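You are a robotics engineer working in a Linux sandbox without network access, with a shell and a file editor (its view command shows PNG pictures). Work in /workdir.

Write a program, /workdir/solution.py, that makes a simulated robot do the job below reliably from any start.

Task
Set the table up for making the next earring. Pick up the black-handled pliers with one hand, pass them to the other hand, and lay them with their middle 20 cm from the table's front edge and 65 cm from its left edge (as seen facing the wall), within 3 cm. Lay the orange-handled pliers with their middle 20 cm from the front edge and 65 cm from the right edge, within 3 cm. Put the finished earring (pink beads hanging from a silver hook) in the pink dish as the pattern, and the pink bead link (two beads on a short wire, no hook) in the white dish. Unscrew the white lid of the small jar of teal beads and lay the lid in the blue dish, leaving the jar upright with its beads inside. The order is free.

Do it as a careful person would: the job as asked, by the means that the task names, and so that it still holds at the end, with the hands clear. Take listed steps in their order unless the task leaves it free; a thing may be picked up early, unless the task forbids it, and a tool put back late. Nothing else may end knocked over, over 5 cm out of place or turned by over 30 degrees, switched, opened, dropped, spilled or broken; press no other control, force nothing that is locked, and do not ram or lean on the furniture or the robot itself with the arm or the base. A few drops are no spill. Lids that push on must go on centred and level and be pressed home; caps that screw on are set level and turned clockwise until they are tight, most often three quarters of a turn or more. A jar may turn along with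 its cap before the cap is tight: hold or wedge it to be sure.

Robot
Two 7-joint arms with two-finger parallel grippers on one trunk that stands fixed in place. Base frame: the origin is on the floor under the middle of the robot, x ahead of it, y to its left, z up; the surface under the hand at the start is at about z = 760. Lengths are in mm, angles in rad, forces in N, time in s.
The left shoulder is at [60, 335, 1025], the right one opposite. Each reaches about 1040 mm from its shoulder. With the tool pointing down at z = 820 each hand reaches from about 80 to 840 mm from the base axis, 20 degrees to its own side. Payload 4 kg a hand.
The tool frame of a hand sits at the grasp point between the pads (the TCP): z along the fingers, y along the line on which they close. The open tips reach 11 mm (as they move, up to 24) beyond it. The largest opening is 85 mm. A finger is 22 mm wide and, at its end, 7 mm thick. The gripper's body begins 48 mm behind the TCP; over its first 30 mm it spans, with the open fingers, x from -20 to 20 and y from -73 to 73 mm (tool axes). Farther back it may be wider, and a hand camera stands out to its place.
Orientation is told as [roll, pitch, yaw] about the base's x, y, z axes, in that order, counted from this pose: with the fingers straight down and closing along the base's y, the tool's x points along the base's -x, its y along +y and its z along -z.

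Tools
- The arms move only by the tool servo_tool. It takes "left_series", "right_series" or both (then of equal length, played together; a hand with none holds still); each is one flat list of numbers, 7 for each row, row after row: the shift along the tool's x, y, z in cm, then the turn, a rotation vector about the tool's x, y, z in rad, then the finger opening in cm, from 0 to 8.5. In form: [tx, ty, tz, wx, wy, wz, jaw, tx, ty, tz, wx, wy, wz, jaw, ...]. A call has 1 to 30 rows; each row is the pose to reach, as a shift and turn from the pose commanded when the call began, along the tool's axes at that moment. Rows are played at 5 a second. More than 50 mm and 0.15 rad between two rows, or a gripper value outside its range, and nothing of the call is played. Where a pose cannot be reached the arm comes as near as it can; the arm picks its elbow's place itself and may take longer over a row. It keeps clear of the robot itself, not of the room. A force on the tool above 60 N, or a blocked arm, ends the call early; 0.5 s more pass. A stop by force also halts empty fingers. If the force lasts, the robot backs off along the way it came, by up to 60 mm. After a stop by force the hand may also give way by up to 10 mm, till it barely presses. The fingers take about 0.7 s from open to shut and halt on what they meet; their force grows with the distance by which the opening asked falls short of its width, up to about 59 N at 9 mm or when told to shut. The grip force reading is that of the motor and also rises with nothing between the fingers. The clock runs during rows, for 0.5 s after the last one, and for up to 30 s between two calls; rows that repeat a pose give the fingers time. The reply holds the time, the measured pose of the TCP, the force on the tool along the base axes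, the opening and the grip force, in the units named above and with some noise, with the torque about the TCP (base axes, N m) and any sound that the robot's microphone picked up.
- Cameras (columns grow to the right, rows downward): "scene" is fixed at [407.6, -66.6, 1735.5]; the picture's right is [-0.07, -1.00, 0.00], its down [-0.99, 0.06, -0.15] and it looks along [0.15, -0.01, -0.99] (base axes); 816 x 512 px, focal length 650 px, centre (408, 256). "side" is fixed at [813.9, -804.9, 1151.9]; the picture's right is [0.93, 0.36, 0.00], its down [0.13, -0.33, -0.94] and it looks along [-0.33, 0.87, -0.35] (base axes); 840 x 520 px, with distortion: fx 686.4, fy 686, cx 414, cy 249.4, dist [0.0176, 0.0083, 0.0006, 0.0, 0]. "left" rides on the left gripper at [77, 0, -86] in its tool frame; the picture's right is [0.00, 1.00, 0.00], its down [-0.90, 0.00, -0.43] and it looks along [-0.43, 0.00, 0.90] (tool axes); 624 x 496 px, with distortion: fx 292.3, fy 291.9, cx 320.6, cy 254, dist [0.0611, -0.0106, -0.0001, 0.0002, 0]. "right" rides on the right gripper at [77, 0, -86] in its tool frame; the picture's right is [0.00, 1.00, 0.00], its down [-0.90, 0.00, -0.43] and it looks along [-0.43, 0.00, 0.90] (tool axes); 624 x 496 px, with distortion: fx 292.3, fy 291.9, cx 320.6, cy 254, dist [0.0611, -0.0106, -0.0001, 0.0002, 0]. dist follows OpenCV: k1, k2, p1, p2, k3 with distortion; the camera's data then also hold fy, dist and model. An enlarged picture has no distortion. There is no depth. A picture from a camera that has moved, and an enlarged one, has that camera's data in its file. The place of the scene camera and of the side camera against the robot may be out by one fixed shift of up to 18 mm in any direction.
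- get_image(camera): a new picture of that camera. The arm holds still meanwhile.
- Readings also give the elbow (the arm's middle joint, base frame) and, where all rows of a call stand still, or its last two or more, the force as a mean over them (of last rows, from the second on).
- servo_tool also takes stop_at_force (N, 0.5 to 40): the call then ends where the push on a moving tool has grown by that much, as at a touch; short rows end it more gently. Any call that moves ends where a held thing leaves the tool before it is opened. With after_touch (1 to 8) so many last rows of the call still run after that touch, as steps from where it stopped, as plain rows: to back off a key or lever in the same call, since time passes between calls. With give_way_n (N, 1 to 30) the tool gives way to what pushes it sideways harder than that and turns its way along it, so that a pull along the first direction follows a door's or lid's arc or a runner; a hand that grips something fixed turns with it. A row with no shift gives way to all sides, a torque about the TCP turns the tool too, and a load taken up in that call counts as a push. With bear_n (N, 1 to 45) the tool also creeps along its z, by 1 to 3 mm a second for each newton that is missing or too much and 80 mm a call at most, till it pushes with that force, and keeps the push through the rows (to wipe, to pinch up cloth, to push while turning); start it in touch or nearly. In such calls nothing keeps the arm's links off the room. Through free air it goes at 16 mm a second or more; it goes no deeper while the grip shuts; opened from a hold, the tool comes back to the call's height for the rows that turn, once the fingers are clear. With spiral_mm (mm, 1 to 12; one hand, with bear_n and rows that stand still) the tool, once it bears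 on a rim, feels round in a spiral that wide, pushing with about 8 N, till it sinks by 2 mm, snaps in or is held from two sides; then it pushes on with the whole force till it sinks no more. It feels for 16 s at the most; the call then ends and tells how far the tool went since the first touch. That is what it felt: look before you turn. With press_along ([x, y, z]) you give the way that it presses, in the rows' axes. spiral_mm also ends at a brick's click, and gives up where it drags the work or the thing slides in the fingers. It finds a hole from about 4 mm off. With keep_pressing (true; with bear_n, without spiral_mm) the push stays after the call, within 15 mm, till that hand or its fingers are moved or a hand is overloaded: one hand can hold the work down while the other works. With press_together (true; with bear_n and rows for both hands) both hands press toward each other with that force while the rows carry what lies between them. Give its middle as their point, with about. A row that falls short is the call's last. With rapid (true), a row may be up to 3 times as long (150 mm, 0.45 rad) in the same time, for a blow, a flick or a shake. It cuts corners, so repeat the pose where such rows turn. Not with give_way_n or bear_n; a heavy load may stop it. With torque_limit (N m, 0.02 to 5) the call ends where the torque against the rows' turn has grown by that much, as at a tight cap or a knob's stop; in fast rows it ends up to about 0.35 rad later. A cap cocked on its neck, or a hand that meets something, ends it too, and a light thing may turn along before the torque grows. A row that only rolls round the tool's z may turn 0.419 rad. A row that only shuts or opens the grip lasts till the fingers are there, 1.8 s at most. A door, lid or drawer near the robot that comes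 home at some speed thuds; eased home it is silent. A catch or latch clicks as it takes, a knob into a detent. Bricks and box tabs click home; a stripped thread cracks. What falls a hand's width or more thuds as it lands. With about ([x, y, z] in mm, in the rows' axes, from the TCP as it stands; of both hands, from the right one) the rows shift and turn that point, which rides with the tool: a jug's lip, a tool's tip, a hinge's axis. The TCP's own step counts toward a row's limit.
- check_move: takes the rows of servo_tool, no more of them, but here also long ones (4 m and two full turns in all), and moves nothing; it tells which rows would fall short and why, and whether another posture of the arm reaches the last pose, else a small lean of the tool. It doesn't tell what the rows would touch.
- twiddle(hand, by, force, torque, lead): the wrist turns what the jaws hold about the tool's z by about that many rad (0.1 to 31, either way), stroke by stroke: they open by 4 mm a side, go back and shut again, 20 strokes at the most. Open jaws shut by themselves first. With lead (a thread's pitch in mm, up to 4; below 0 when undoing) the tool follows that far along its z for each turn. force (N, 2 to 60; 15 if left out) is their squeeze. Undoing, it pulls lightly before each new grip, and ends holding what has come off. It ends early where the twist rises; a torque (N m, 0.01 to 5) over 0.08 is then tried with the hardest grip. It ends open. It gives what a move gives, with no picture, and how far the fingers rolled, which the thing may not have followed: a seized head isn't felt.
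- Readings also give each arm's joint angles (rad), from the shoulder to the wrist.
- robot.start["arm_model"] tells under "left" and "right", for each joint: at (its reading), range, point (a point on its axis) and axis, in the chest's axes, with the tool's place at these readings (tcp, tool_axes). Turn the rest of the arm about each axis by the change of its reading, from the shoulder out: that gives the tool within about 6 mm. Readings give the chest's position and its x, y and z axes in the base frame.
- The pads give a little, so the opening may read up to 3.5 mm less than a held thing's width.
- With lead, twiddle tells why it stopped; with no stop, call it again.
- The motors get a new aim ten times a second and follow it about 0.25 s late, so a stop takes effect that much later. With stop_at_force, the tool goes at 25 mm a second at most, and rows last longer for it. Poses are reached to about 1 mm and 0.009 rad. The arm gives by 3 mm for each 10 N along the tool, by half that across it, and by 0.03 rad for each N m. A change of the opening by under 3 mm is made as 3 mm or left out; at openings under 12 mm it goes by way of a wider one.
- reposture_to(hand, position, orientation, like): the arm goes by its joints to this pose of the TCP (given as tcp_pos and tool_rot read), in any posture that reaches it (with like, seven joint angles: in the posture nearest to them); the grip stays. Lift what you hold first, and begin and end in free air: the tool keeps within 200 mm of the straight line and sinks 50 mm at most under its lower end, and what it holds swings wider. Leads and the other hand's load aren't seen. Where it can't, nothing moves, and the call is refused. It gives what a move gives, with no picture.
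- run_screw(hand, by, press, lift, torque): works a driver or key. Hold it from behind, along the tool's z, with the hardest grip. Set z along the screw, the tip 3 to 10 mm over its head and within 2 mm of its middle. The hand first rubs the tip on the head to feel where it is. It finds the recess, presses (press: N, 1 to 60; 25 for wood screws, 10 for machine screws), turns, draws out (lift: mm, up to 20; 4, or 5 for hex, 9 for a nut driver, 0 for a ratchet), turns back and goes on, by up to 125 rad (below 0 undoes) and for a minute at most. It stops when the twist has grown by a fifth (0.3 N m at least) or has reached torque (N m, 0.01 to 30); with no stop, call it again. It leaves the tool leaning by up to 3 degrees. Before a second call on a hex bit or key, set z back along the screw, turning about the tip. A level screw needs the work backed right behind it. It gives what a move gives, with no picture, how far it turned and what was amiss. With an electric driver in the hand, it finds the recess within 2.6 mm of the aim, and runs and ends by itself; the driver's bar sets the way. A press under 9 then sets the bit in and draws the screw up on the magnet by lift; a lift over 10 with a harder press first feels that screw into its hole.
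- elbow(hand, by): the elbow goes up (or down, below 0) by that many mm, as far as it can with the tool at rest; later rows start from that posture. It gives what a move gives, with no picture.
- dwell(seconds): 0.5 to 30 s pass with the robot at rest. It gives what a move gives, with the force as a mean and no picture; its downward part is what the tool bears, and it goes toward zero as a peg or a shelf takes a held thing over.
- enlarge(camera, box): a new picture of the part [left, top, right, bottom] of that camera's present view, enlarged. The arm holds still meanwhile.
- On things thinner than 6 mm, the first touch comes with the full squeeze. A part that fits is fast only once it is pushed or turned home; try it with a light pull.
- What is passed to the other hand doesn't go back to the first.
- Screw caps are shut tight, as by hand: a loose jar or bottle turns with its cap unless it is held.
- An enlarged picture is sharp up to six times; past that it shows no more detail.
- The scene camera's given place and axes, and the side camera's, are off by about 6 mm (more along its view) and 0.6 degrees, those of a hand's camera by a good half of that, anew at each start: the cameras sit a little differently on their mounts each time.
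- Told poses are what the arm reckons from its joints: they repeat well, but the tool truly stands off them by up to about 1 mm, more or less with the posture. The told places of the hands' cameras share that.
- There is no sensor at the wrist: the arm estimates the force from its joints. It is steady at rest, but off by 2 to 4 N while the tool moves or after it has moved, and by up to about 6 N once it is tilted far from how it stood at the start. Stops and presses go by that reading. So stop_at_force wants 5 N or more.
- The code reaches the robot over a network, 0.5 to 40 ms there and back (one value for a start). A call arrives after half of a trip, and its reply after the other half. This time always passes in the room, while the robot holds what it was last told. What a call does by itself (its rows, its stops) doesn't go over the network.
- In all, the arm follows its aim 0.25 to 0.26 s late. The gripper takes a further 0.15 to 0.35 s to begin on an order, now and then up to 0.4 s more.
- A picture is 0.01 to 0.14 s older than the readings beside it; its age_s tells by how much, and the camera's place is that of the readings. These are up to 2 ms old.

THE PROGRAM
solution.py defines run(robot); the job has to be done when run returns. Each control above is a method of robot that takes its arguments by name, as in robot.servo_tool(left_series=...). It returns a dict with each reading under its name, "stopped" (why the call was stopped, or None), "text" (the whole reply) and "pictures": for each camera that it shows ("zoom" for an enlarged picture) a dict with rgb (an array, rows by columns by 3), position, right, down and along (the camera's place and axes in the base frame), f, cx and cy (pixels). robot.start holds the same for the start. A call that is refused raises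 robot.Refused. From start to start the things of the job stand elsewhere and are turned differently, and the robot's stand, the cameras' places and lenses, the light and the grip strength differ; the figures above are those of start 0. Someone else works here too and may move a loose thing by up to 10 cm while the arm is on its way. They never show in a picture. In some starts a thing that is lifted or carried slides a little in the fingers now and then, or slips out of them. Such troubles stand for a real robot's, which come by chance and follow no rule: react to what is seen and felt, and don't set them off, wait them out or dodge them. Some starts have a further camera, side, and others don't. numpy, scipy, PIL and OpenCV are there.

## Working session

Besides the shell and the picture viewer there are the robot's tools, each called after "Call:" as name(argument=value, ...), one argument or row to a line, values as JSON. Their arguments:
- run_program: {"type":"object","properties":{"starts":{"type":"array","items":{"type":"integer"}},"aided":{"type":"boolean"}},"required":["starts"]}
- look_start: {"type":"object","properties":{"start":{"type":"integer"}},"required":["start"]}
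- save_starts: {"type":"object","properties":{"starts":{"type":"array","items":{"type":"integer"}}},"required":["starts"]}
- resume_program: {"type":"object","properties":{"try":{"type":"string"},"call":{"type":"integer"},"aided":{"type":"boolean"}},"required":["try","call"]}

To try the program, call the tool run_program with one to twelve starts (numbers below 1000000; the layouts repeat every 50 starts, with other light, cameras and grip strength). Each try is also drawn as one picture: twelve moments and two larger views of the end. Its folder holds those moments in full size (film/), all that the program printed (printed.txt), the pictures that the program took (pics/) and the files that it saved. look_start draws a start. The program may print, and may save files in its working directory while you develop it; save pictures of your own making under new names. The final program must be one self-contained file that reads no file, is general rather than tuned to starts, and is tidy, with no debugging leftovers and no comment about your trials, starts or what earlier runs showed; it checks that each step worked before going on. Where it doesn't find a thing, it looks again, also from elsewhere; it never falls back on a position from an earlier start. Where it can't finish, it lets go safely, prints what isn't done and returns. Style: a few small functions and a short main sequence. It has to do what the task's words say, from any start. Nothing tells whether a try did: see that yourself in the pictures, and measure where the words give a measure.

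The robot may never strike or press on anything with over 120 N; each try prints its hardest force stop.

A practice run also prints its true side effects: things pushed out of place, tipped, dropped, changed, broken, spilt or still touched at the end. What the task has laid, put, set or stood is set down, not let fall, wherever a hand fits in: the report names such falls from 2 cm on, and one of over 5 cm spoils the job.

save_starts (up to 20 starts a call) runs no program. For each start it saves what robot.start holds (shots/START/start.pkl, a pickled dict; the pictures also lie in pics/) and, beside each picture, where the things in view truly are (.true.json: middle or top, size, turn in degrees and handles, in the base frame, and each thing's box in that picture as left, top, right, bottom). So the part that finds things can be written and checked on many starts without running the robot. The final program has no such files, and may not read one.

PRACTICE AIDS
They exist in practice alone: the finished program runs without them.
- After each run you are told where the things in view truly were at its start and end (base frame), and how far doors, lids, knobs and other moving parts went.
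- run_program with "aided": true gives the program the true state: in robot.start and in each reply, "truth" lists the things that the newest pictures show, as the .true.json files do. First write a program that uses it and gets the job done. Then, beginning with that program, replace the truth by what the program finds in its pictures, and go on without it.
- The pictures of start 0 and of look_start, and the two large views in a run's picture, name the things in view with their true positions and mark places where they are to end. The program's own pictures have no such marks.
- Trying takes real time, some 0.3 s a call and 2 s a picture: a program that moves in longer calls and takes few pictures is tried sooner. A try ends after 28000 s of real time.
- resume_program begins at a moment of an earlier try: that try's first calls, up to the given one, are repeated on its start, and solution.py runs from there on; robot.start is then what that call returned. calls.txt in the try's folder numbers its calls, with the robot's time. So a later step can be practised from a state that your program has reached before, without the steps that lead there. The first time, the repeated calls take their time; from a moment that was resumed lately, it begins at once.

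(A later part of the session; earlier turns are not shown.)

```bash
cd /workdir; ls runs | tail -15; grep -n "TROUBLE\|=====\|detour\|^plan\|^lid\|spot jar\|interrupt\|Interrupt" runs/050_start4325/log.txt | head -80; wc -l runs/050_start4325/log.txt
```

```text
049_start4043
049_start4049
049_start4201
050_start4301
050_start4303
050_start4305
050_start4308
050_start4310
050_start4314
050_start4318
050_start4321
050_start4323
050_start4324
050_start4325
050_start4327
1:===== survey
27:===== put the earring in the pink dish
34:plan 0.75 right [-21.8   0.    0. ] [ 0.   0.   5.7 14. ] [ 714.  -119.1] -32
40:plan 1.12 right [-21.7  -2.3   0. ] [ 0.12  0.    5.7  15.2 ] [ 713.6 -120.4] -31
50:plan 4.06 right [-21.7  -2.3   0. ] [ 0.12  0.    5.7  15.2 ] [ 756.8 -207.9] -30
55:plan 4.02 right [-21.7  -2.3   0. ] [ 0.12  0.    5.7  15.2 ] [ 755.8 -210.3] -15
69:===== put the bead link in the white dish
81:plan 1.02 left [ 0.2 -0.   0. ] [ 3.14  0.15  5.7  14.  ] [745.7 145.1] -156
88:plan 0.82 left [ 0.2 -0.   0. ] [ 3.14  0.15  5.7  14.  ] [744.7 145.7] -156
98:plan 0.78 left [ 0.2 -0.   0. ] [ 3.14  0.35  5.7  14.  ] [ 652.6 -201.3] 120
103:plan 0.63 left [ 0.2 -0.   0. ] [ 3.14  0.35  5.7  14.  ] [ 649.6 -199.1] 135
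118:===== lay the orange pliers
126:plan 0.64 right [-54.3  23.8  -0. ] [-0.36  0.55 10.   26.  ] [621.5   0.1] 86
131:plan 0.51 right [-66.8  27.1  -0. ] [-0.24  0.3  10.   26.  ] [621.3   1.2] 86
138:plan 0.12 right [-66.8  27.1  -0. ] [-0.24  0.3  10.   19.  ] [508.4 -27.1] 60
142:plan 0.02 right [-66.8  27.1  -0. ] [-0.24  0.3  10.   19.  ] [508.4 -27.1] 60
154:===== pass and lay the black pliers
163:plan 0.54 right [-69.9  44.8  -0. ] [-0.13  0.75 10.   26.  ] [810.7  19.6] 24
169:plan 0.34 right [-69.9  44.8  -0. ] [-0.13  0.75 10.   26.  ] [810.1  19.1] 24
185:plan 0.30 left [-39.9 -33.9  -3. ] [ 3.74  0.65 10.   19.  ] [477.5 132.3] -165
192:detour 1
197:detour 2
203:TROUBLE a pose is out of reach
205:plan 0.13 left [-39.9 -33.9  -3. ] [ 3.74  0.65 10.   19.  ] [559.   72.6] 75
209:plan 0.04 left [-39.9 -33.9  -3. ] [ 3.74  0.65 10.   19.  ] [559.   72.6] 75
229:plan 0.70 left [-46.5 -38.4  -0. ] [ 3.51  0.3  10.   26.  ] [559.5  72.8] 75
234:plan 0.81 left [-50.  -39.8  -0. ] [ 3.51  0.55 10.   26.  ] [560.4  72. ] 74
241:TROUBLE the fingers closed on nothing
244:===== unscrew the lid and lay it in the blue dish
253:spot jar [([529.7, -189.9], 0, 0.6)]
254:plan 0.38 right [-5.5  0.   2. ] [ 0.    0.95 46.   66.  ] [ 529.7 -189.9] 90
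258:spot jar [([530.0, -190.4], 0, 0.59)]
259:plan 0.38 right [-5.5  0.   2. ] [ 0.    0.95 46.   66.  ] [ 530.  -190.4] 90
266:lid [(array([-0.5,  1.3]), np.float32(0.4647807))]
294:plan 1.01 left [-2  0  3] [ 0.   0.6 45.  57. ] [389.8 131.3] 75
301:detour 1
306:detour 2
312:TROUBLE a pose is out of reach
313:plan 0.30 left [-2  0  3] [ 0.   0.6 45.  54. ] [617.8  42.9] -15
317:plan 0.16 left [-2  0  3] [ 0.   0.6 45.  54. ] [583.2   5.9] -30
330:lid in dish []
335:spot jar []
340:plan 0.61 right [-6.1 -3.5  0. ] [ 0.52  0.3  45.   57.  ] [575.5   9.8] 0
345:plan 0.60 right [-6.1 -3.5  0. ] [ 0.52  0.3  45.   57.  ] [575.1  10.1] 0
352:plan 2.60 right [-6.1 -3.5  0. ] [ 0.52  0.3  45.   57.  ] [389.7 131.2] 0
357:plan 2.65 right [-6.1 -3.5  0. ] [ 0.52  0.3  45.   57.  ] [390.8 131.6] 15
373:lid in dish []
378:spot jar [([529.7, -199.7], 0, 0.34)]
388:spot jar [([530.3, -200.6], 0, 0.37)]
389:plan 0.39 right [-5.5  0.   2. ] [ 0.    0.95 46.   66.  ] [ 530.3 -200.6] 90
393:spot jar []
397:spot jar [([529.7, -200.4], 0, 0.36)]
398:plan 0.39 right [-5.5  0.   2. ] [ 0.    0.95 46.   66.  ] [ 529.7 -200.4] 90
405:lid [(array([ 0.3, 19.7]), np.float32(0.3800466))]
406:TROUBLE the lid is not where it should be
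414:===== put the earring in the pink dish
422:===== put the bead link in the white dish
430:===== lay the orange pliers
436:===== pass and lay the black pliers
450:plan 0.50 left [-46.5 -38.4  -0. ] [ 3.51  0.3  10.   26.  ] [537.2 106. ] 112
455:plan 0.62 left [-54.6 -41.8  -0. ] [ 3.38  0.3  10.   26.  ] [537.5 105.5] 113
462:plan 0.17 left [-54.6 -41.8  -0. ] [ 3.38  0.3  10.   19.  ] [468.5 156.2] 150
466:plan 0.08 left [-54.6 -41.8  -0. ] [ 3.38  0.3  10.   19.  ] [468.5 156.2] 150
478:===== unscrew the lid and lay it in the blue dish
487:spot jar [([531.3, -200.4], 0, 0.37)]
488:plan 0.39 right [-5.5  0.   2. ] [ 0.    0.95 46.   66.  ] [ 531.3 -200.4] 90
493:spot jar [([531.8, -200.6], 0, 0.35)]
494:plan 0.38 right [-5.5  0.   2. ] [ 0.    0.95 46.   66.  ] [ 531.8 -200.6] 90
501:lid [(array([ 0.1, 20.4]), np.float32(0.38663113))]
502:TROUBLE the lid is not where it should be
517:spot jar [([532.2, -199.4], 0, 0.37)]
518:plan 0.39 right [-5.5  0.   2. ] [ 0.    0.95 46.   66.  ] [ 532.2 -199.4] 90
522:spot jar []
526:spot jar []
532:spot jar []
537:spot jar []
541:spot jar []
545:spot jar []
549:spot jar []
553:spot jar []
1050 runs/050_start4325/log.txt
```

```bash
cd /workdir/dev; cat p6_steps.py
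```

```text
# ---------------------------------------------------------------- the steps
# Each step first looks whether its part of the job stands done and says so; if not, it makes one try.

# The pliers go within SLACK of their goal; a dish nearer to it than DISH_CLEARANCE is slid, by LEEWAY at most.
SLACK, DISH_CLEARANCE, LEEWAY = 22.0, 65.0, 44.0
DISH_HOLD = Hold((-11, 0, 8), 0, 0.2, 20.0, 20.0)


def contents(bench, dish):
    """The pairs of beads that lie in the dish, by their kind; in doubt, a pair is of the kind that belongs there."""
    arm = bench.find(dish)
    xy = bench.places[dish].xy
    picture = bench.close_up(arm, bench.picture(arm), above(xy, DISH_FLOOR), 90)
    pairs = bead_pairs(picture, xy, least_hook=0.3 if dish == BEADS["earring"] else 0.5)
    log('in dish', [(n, (s.xy - xy).round(1).tolist(), round(float(s.score), 2)) for n, s in pairs])  #DEV
    return {kind: seen for kind, seen in pairs if np.linalg.norm(seen.xy - xy) < 30}


def reaches(arm, xy):
    return any(all(arm.posture(above(xy, height), attitude(arm.outward(xy), tilt))[1] > 0.15 for height in (20, 150))
               for tilt in (0.15, 0.35, 0.75))


def sort_beads(bench, name):
    """Puts the earring or the link in its dish; if the other of the two lies there, that one is moved first."""
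    dish = BEADS[name]
    if name in bench.history:
        pairs = contents(bench, dish)
        if list(pairs) == [name]:
            return True
        del bench.history[name]
        for stray in pairs.keys() - {name}:
            bench.history.pop(stray, None)
            bench.places[stray] = pairs[stray]
            sort_beads(bench, stray)
    if dish not in bench.places:
        bench.find(dish)
    bench.find(name)
    if np.linalg.norm(bench.places[name].xy - bench.places[dish].xy) < 30:
        bench.history[name] = "sorted"
        return True
    costs = {arm: 0 if reaches(arm, bench.places[dish].xy) else 3 for arm in bench.arms}
    arm = pick(bench, name, list(bead_holds(name)), costs)
    if reaches(arm, bench.places[dish].xy):
        set_down(bench, over_dish(bench, arm, dish, DISH_FLOOR, middle=(5 * (name == "earring"), 0)))
        bench.history[name] = "sorted"
    else:
        set_aside(bench, arm)
    return False


def enter_dish(bench, plan):
    """Lowers the fingertips into a dish; on the way and there, its half-hidden rim must show round them."""
    position = hand_pose(*plan[2:])[0]
    for height, options in ((30, {}), (0, dict(step=3, stop_at_force=6))):
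        touched = plan.arm.move(position + height * UP, **options)
        view = View(bench.picture(plan.arm), plan.xy, 70, 0.6, DISH_HEIGHT)
        log('rim', height, [((s.xy - plan.xy).round(1).tolist(), round(float(s.score), 2)) for s in rings(view, DISH_RADIUS, 0.05)[:3]])  #DEV
        if touched or not any(np.linalg.norm(ring.xy - plan.xy) < 8 for ring in rings(view, DISH_RADIUS, 0.14)):
            return False
    return True


def slide_dish(bench, dish, goal):
    """Draws a dish a little away from a goal, with the fingertips inside it; once only, unless it is moved since."""
    xy = bench.places[dish].xy
    left_at, drawn = bench.history.get(dish, (np.inf, 0.0))
    if np.linalg.norm(xy - left_at) < 20:
        return
    distance = min(DISH_CLEARANCE + 15 - np.linalg.norm(xy - goal), LEEWAY)
    crowding = bench.ground.crowding(xy, {n: s for n, s in bench.places.items() if n != dish})
    rim = above(DISH_RADIUS * unit(YAWS).T, 0)
    way = min((yaw for yaw in YAWS if np.linalg.norm(drawn + distance * unit(yaw)) < LEEWAY + 0.1),
              key=lambda yaw: crowding(rim + [*(xy + distance * unit(yaw)), 0])
              - np.linalg.norm(xy + distance * unit(yaw) - goal) / 10)
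    plan = line_up(bench, lambda: [Plan(0, arm, DISH_HOLD, bench.places[dish].xy, yaw, 0.0)
                                   for arm in bench.arms for yaw in (way, way + np.pi)], dish)
    if np.linalg.norm(plan.xy - xy) > 8:
        return
    arm, position, shift = plan.arm, hand_pose(*plan[2:])[0], distance * unit(way)
    if enter_dish(bench, plan):
        bench.history[dish] = (xy + shift, drawn + shift)
        arm.move(position + [*(shift + 11 * unit(way)), 0], step=4)
        arm.move(position + [*shift, 0])
    arm.rise(CARRY)
    bench.find(dish)


def make_room(bench, goal):
    """Looks at the goal, and slides a dish that stands on it just far enough."""
    bench.glance(bench.look(goal), goal)
    for dish in 3 * DISHES:
        if dish in bench.places and np.linalg.norm(bench.places[dish].xy - goal) < DISH_CLEARANCE:
            slide_dish(bench, dish, goal)


def meeting(giver, taker, hold, place):
    """The plan for the taking hand that leaves both arms the most room, with the pliers' middle over `place`."""
    name, given = giver.load

    def room(plan):
        poses = [(giver, hand_pose(given, *plan[3:]))] + [(taker, pose) for pose in approach(plan)]
        return min(arm.posture(*pose)[1] for arm, pose in poses) - 0.1 * abs(wrap(plan.yaw + giver.side * np.pi / 2))

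    middle = PLIERS[name].middles[0]
    return max((Plan(0, taker, hold, place - placed(middle, 0, yaw), yaw, CARRY) for yaw in YAWS), key=room)


def hand_over(bench, giver):
    """The other hand takes the pliers by their free handle, in the air; gives that hand's arm."""
    name, given = giver.load
    taker, place = bench.other(giver), bench.table_point(230, 750, 1)
    hold = handle_hold(name, -np.sign(given.corner[1]), 5, False, 0.65, depth=3)._replace(opening=32.0)
    plan = meeting(giver, taker, hold, place)
    xy, yaw, lift = plan[3:]
    bench.bring(giver, hand_pose(given, xy, yaw, lift))
    sight, hover, work = approach(plan)
    taker.travel(*sight, then=[hover, work])
    seen = fit_pliers(View(bench.picture(taker), place, 110, 0.6, lift + 7), name, xy, yaw)
    log('in hand', (seen.xy - xy).round(1), np.degrees(wrap(seen.yaw - yaw)).round(1), seen.score)  #DEV
    if seen.score < 0.35 or not giver.holds(given.width):
        raise Trouble("the pliers are not where the hand should have them")
    position, axes = hand_pose(hold, seen.xy, seen.yaw, lift)
    taker.jaw = hold.opening
    taker.move(position + 45 * (UP - axes[:, 2]) / 2, axes)
    if taker.move(position, step=4, stop_at_force=6):
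        raise Trouble("the second hand met something")
    close_on(taker, hold.width)
    giver.load, taker.load = None, (name, hold)
    bench.history[name] = taker
    giver.grip(given.opening)
    back = giver.position - 70 * giver.axes[:, 2]
    giver.move(back if giver.in_reach([(back, giver.axes, giver.jaw)]) else giver.position + 30 * UP)
    return taker


def pass_pliers(bench, name, goal):
    """Takes, passes and lays the pliers; if they lie badly for that, the first hand only turns them this time."""
    giving = [handle_hold(name, side, index, True, 0.75) for side in (1, -1) for index in (11, 12)]
    holds = [(0, hold) for hold in giving] + [(5 + cost, hold) for cost, hold in pliers_holds(name)]
    first = bench.history.get("first hand")
    costs = {arm: 20 * (arm is not first) if first else arm.side > 0 for arm in bench.arms}
    giver = bench.history["first hand"] = pick(bench, name, holds, costs)
    if giver.load[1] in giving:
        lay(bench, hand_over(bench, giver), goal, SLACK, dearest=4.2)
    else:
        set_aside(bench, giver, yaw_cost=lambda yaw: abs(wrap(yaw + giver.side * np.pi / 2)))


def lay_pliers(bench, name, side, passing=False):
    goal = bench.table_point(200, 650, side)
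    taker = bench.history.get(name)
    if taker:
        bench.find(name)
        seen = bench.places[name]
        log('pliers off by', miss(name, seen.xy, seen.yaw, goal))  #DEV
        if miss(name, seen.xy, seen.yaw, goal) < SLACK + 3:
            return True
    make_room(bench, goal)
    bench.find(name)
    if passing and not taker:
        pass_pliers(bench, name, goal)
    else:
        arms = [taker] if passing else bench.arms
        arm = pick(bench, name, list(pliers_holds(name)), {arm: 0.2 * (arm.side != side) for arm in arms})
        bench.history[name] = arm
        lay(bench, arm, goal, SLACK)
    return False


JAR_HOLD = Hold((-5.5, 0, 2), 0, 0.95, 46.0, 66.0)
LID_HOLD = Hold((-2, 0, 3), 0, 0.6, 45.0, 57.0)
LID_LIFT = JAR_HEIGHT - LID_HEIGHT


def stroke(xy, heading, lift=LID_LIFT):
    """The poses of one stroke that turns the lid anticlockwise."""
    return [hand_pose(LID_HOLD, xy, heading + turn, lift) for turn in np.linspace(-0.5, 0.5, 10)]


def lid_sight(xy, heading):
    return sight_pose(above(xy, LID_LIFT), attitude(heading, LID_HOLD.tilt))


def hold_jar(bench):
    """One hand takes the jar low down, from a side that leaves the other hand room to turn the lid."""
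    def turning_cost(arm, xy, heading):
        poses = [lid_sight(xy, heading), *stroke(xy, heading)[::3], *stroke(xy, heading, LID_LIFT + CARRY)[::3]]
        return awkwardness(arm, xy, heading) + 20 * any(arm.posture(*pose)[1] < 0.1 for pose in poses)

    def plans():
        xy = bench.places["jar"].xy
        return [Plan(turning_cost(bench.other(arm), xy, yaw + np.pi), arm, JAR_HOLD, xy, yaw, 0.0)
                for arm in bench.arms for yaw in YAWS]

    plan = line_up(bench, plans, "jar")
    if plan.arm.move(hand_pose(*plan[2:])[0], step=4.5, stop_at_force=6):
        raise Trouble("something is in the way")
    close_on(plan.arm, JAR_HOLD.width)
    return plan


def held_lid(bench, arm, xy):
    """The middle of the lid on the jar that the other hand holds at `xy`."""
    picture = bench.picture(arm)
    view = View(dict(picture, free=np.ones_like(picture["free"])), xy, 45, grain(picture), JAR_HEIGHT)
    for seen in rings(view, LID_RADIUS, 0.33):
        log('lid', [((seen.xy - xy).round(1), seen.score)])  #DEV
        if np.linalg.norm(seen.xy - xy) < 12:
            return seen.xy
    raise Trouble("the lid is not where it should be")


def unscrew(bench):
    """Turns the lid stroke by stroke till a light pull lifts it; gives the arm that then has it."""
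    held = hold_jar(bench)
    arm, heading = bench.other(held.arm), held.yaw + np.pi
    sight = lid_sight(held.xy, heading)
    arm.travel(*sight, then=stroke(held.xy, heading)[::3])
    xy = held_lid(bench, arm, held.xy)
    position, axes = stroke(xy, heading)[0]
    arm.jaw = LID_HOLD.opening
    arm.move(position + 35 * UP, axes)
    if arm.move(position, step=4, stop_at_force=6):
        raise Trouble("the hand met something over the lid")
    bench.history["jar"] = "loosened"
    for count in range(24):
        poses = stroke(xy, heading, LID_LIFT + 0.4 * count)
        close_on(arm, LID_HOLD.width)
        offset = arm.position - poses[0][0]
        arm.play([(position + offset, axes, arm.jaw) for position, axes in poses[1:]])
        if not arm.move(arm.position + 14 * UP, step=1.5, stop_at_force=8) and arm.holds(LID_HOLD.width):
            arm.load = ("lid", LID_HOLD)
            arm.move(arm.position + 20 * UP - 30 * arm.axes[:, 2])
            arm.move(*sight)
            return arm
        arm.grip(LID_HOLD.opening)
        arm.play([(position, axes, arm.jaw) for position, axes in poses[::-1]])
    raise Trouble("the lid does not come off")


def lid_in_dish(bench, arm):
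    xy = bench.places["blue dish"].xy
    picture = bench.picture(arm)
    lids = find_lids(picture, xy, 45, DISH_FLOOR + LID_HEIGHT)
    log('lid in dish', [((s.xy - xy).round(1), s.score) for s in lids])  #DEV
    return any(np.linalg.norm(seen.xy - xy) < 20 for seen in lids)


def move_lid(bench):
    """Brings the lid to the blue dish: from the jar, or from the table if it has come to lie there."""
    if "jar" in bench.history:
        if lid_in_dish(bench, bench.find("blue dish")):
            return True
        jar = bench.places["jar"].xy
        if bench.spot(bench.look(jar, least_tilt=0.75), "jar", jar):
            del bench.history["jar"]
    if "jar" in bench.history:
        bench.find("lid")
        holds = [(tilt, Hold((*(-(2 if tilt > 0.5 else 7) * unit(turn)), 0), turn, tilt, 45.0, 57.0))
                 for turn in YAWS for tilt in (0.3, 0.6)]
        arm = pick(bench, "lid", holds, dict.fromkeys(bench.arms, 0))
    else:
        bench.find("blue dish")
        bench.find("jar")
        arm = unscrew(bench)
    plan = over_dish(bench, arm, "blue dish", DISH_FLOOR + 12)
    arm.lower(hand_pose(*plan[2:])[0])
    release(bench, plan._replace(hold=plan.hold._replace(opening=50.0)))
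    return False


STEPS = {
    "put the earring in the pink dish": lambda bench: sort_beads(bench, "earring"),
    "put the bead link in the white dish": lambda bench: sort_beads(bench, "link"),
    "lay the orange pliers": lambda bench: lay_pliers(bench, "orange pliers", -1),
    "pass and lay the black pliers": lambda bench: lay_pliers(bench, "black pliers", 1, passing=True),
    "unscrew the lid and lay it in the blue dish": move_lid}


# ---------------------------------------------------------------- the job

def clear_hands(bench):
    """Sets down whatever is still held and brings both hands out of the way."""
    for arm in sorted(bench.arms, key=lambda arm: -arm.position[2]):
        if arm.load and arm.gripping:
            set_aside(bench, arm)
        elif arm.load:
            bench.places[arm.load[0]] = Seen(arm.position[:2], 0.0, 0.0)
        arm.load = None
        bench.park(arm)
    return True


def let_go(bench):
    """The last resort: a load goes straight down till something bears it, and is left there."""
    for arm in bench.arms:
        if arm.load:
            arm.play(arm.line(above(arm.position, 0), arm.axes, 4.0), stop_at_force=6)
        arm.load = None
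        bench.withdraw(arm)


def attempt(bench, step):
    try:
        return step(bench)
    except (Trouble, bench.robot.Refused) as trouble:
        log('TROUBLE', trouble)  #DEV
        print("Interrupted:", trouble)
        return None


def free_hands(bench):
    if not any(attempt(bench, clear_hands) for _ in range(3)):
        attempt(bench, let_go)


def persist(bench, step, patience=7):
    """Repeats a step till it finds its part done, through `patience` troubles; after each the hands are freed."""
    log('=====', {v: k for k, v in STEPS.items()}.get(step, 'survey'))  #DEV
    for _ in range(7):
        done = attempt(bench, step)
        if done:
            return True
        if done is None:
            free_hands(bench)
            patience -= 1
        if not patience:
            break
    return False


def at_rest(bench):
    """Whether the dishes and the pliers lie as they did when this was last asked."""
    before, bench.stock = bench.stock, take_stock(bench, [*DISHES, *PLIERS])
    return bool(before) and all(
        np.linalg.norm(seen.xy - before[name].xy) < 5 and abs(wrap(seen.yaw - before[name].yaw)) < 0.1
        for name, seen in bench.stock.items() if name in before)


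def run(robot):
    bench, undone = Bench(robot), list(STEPS)
    if persist(bench, survey):
        # A hard step waits till the others have cleared the table round it. Later rounds also check
        # that all still stands and mend what doesn't, till nothing moves during one.
        for patience in (2, 7, 7, 7, 7):
            bench.searches += 1
            undone = [name for name, step in STEPS.items() if not persist(bench, step, patience)]
            if attempt(bench, at_rest):
                break
    free_hands(bench)
    for name in undone:
        print("Not done:", name)
```

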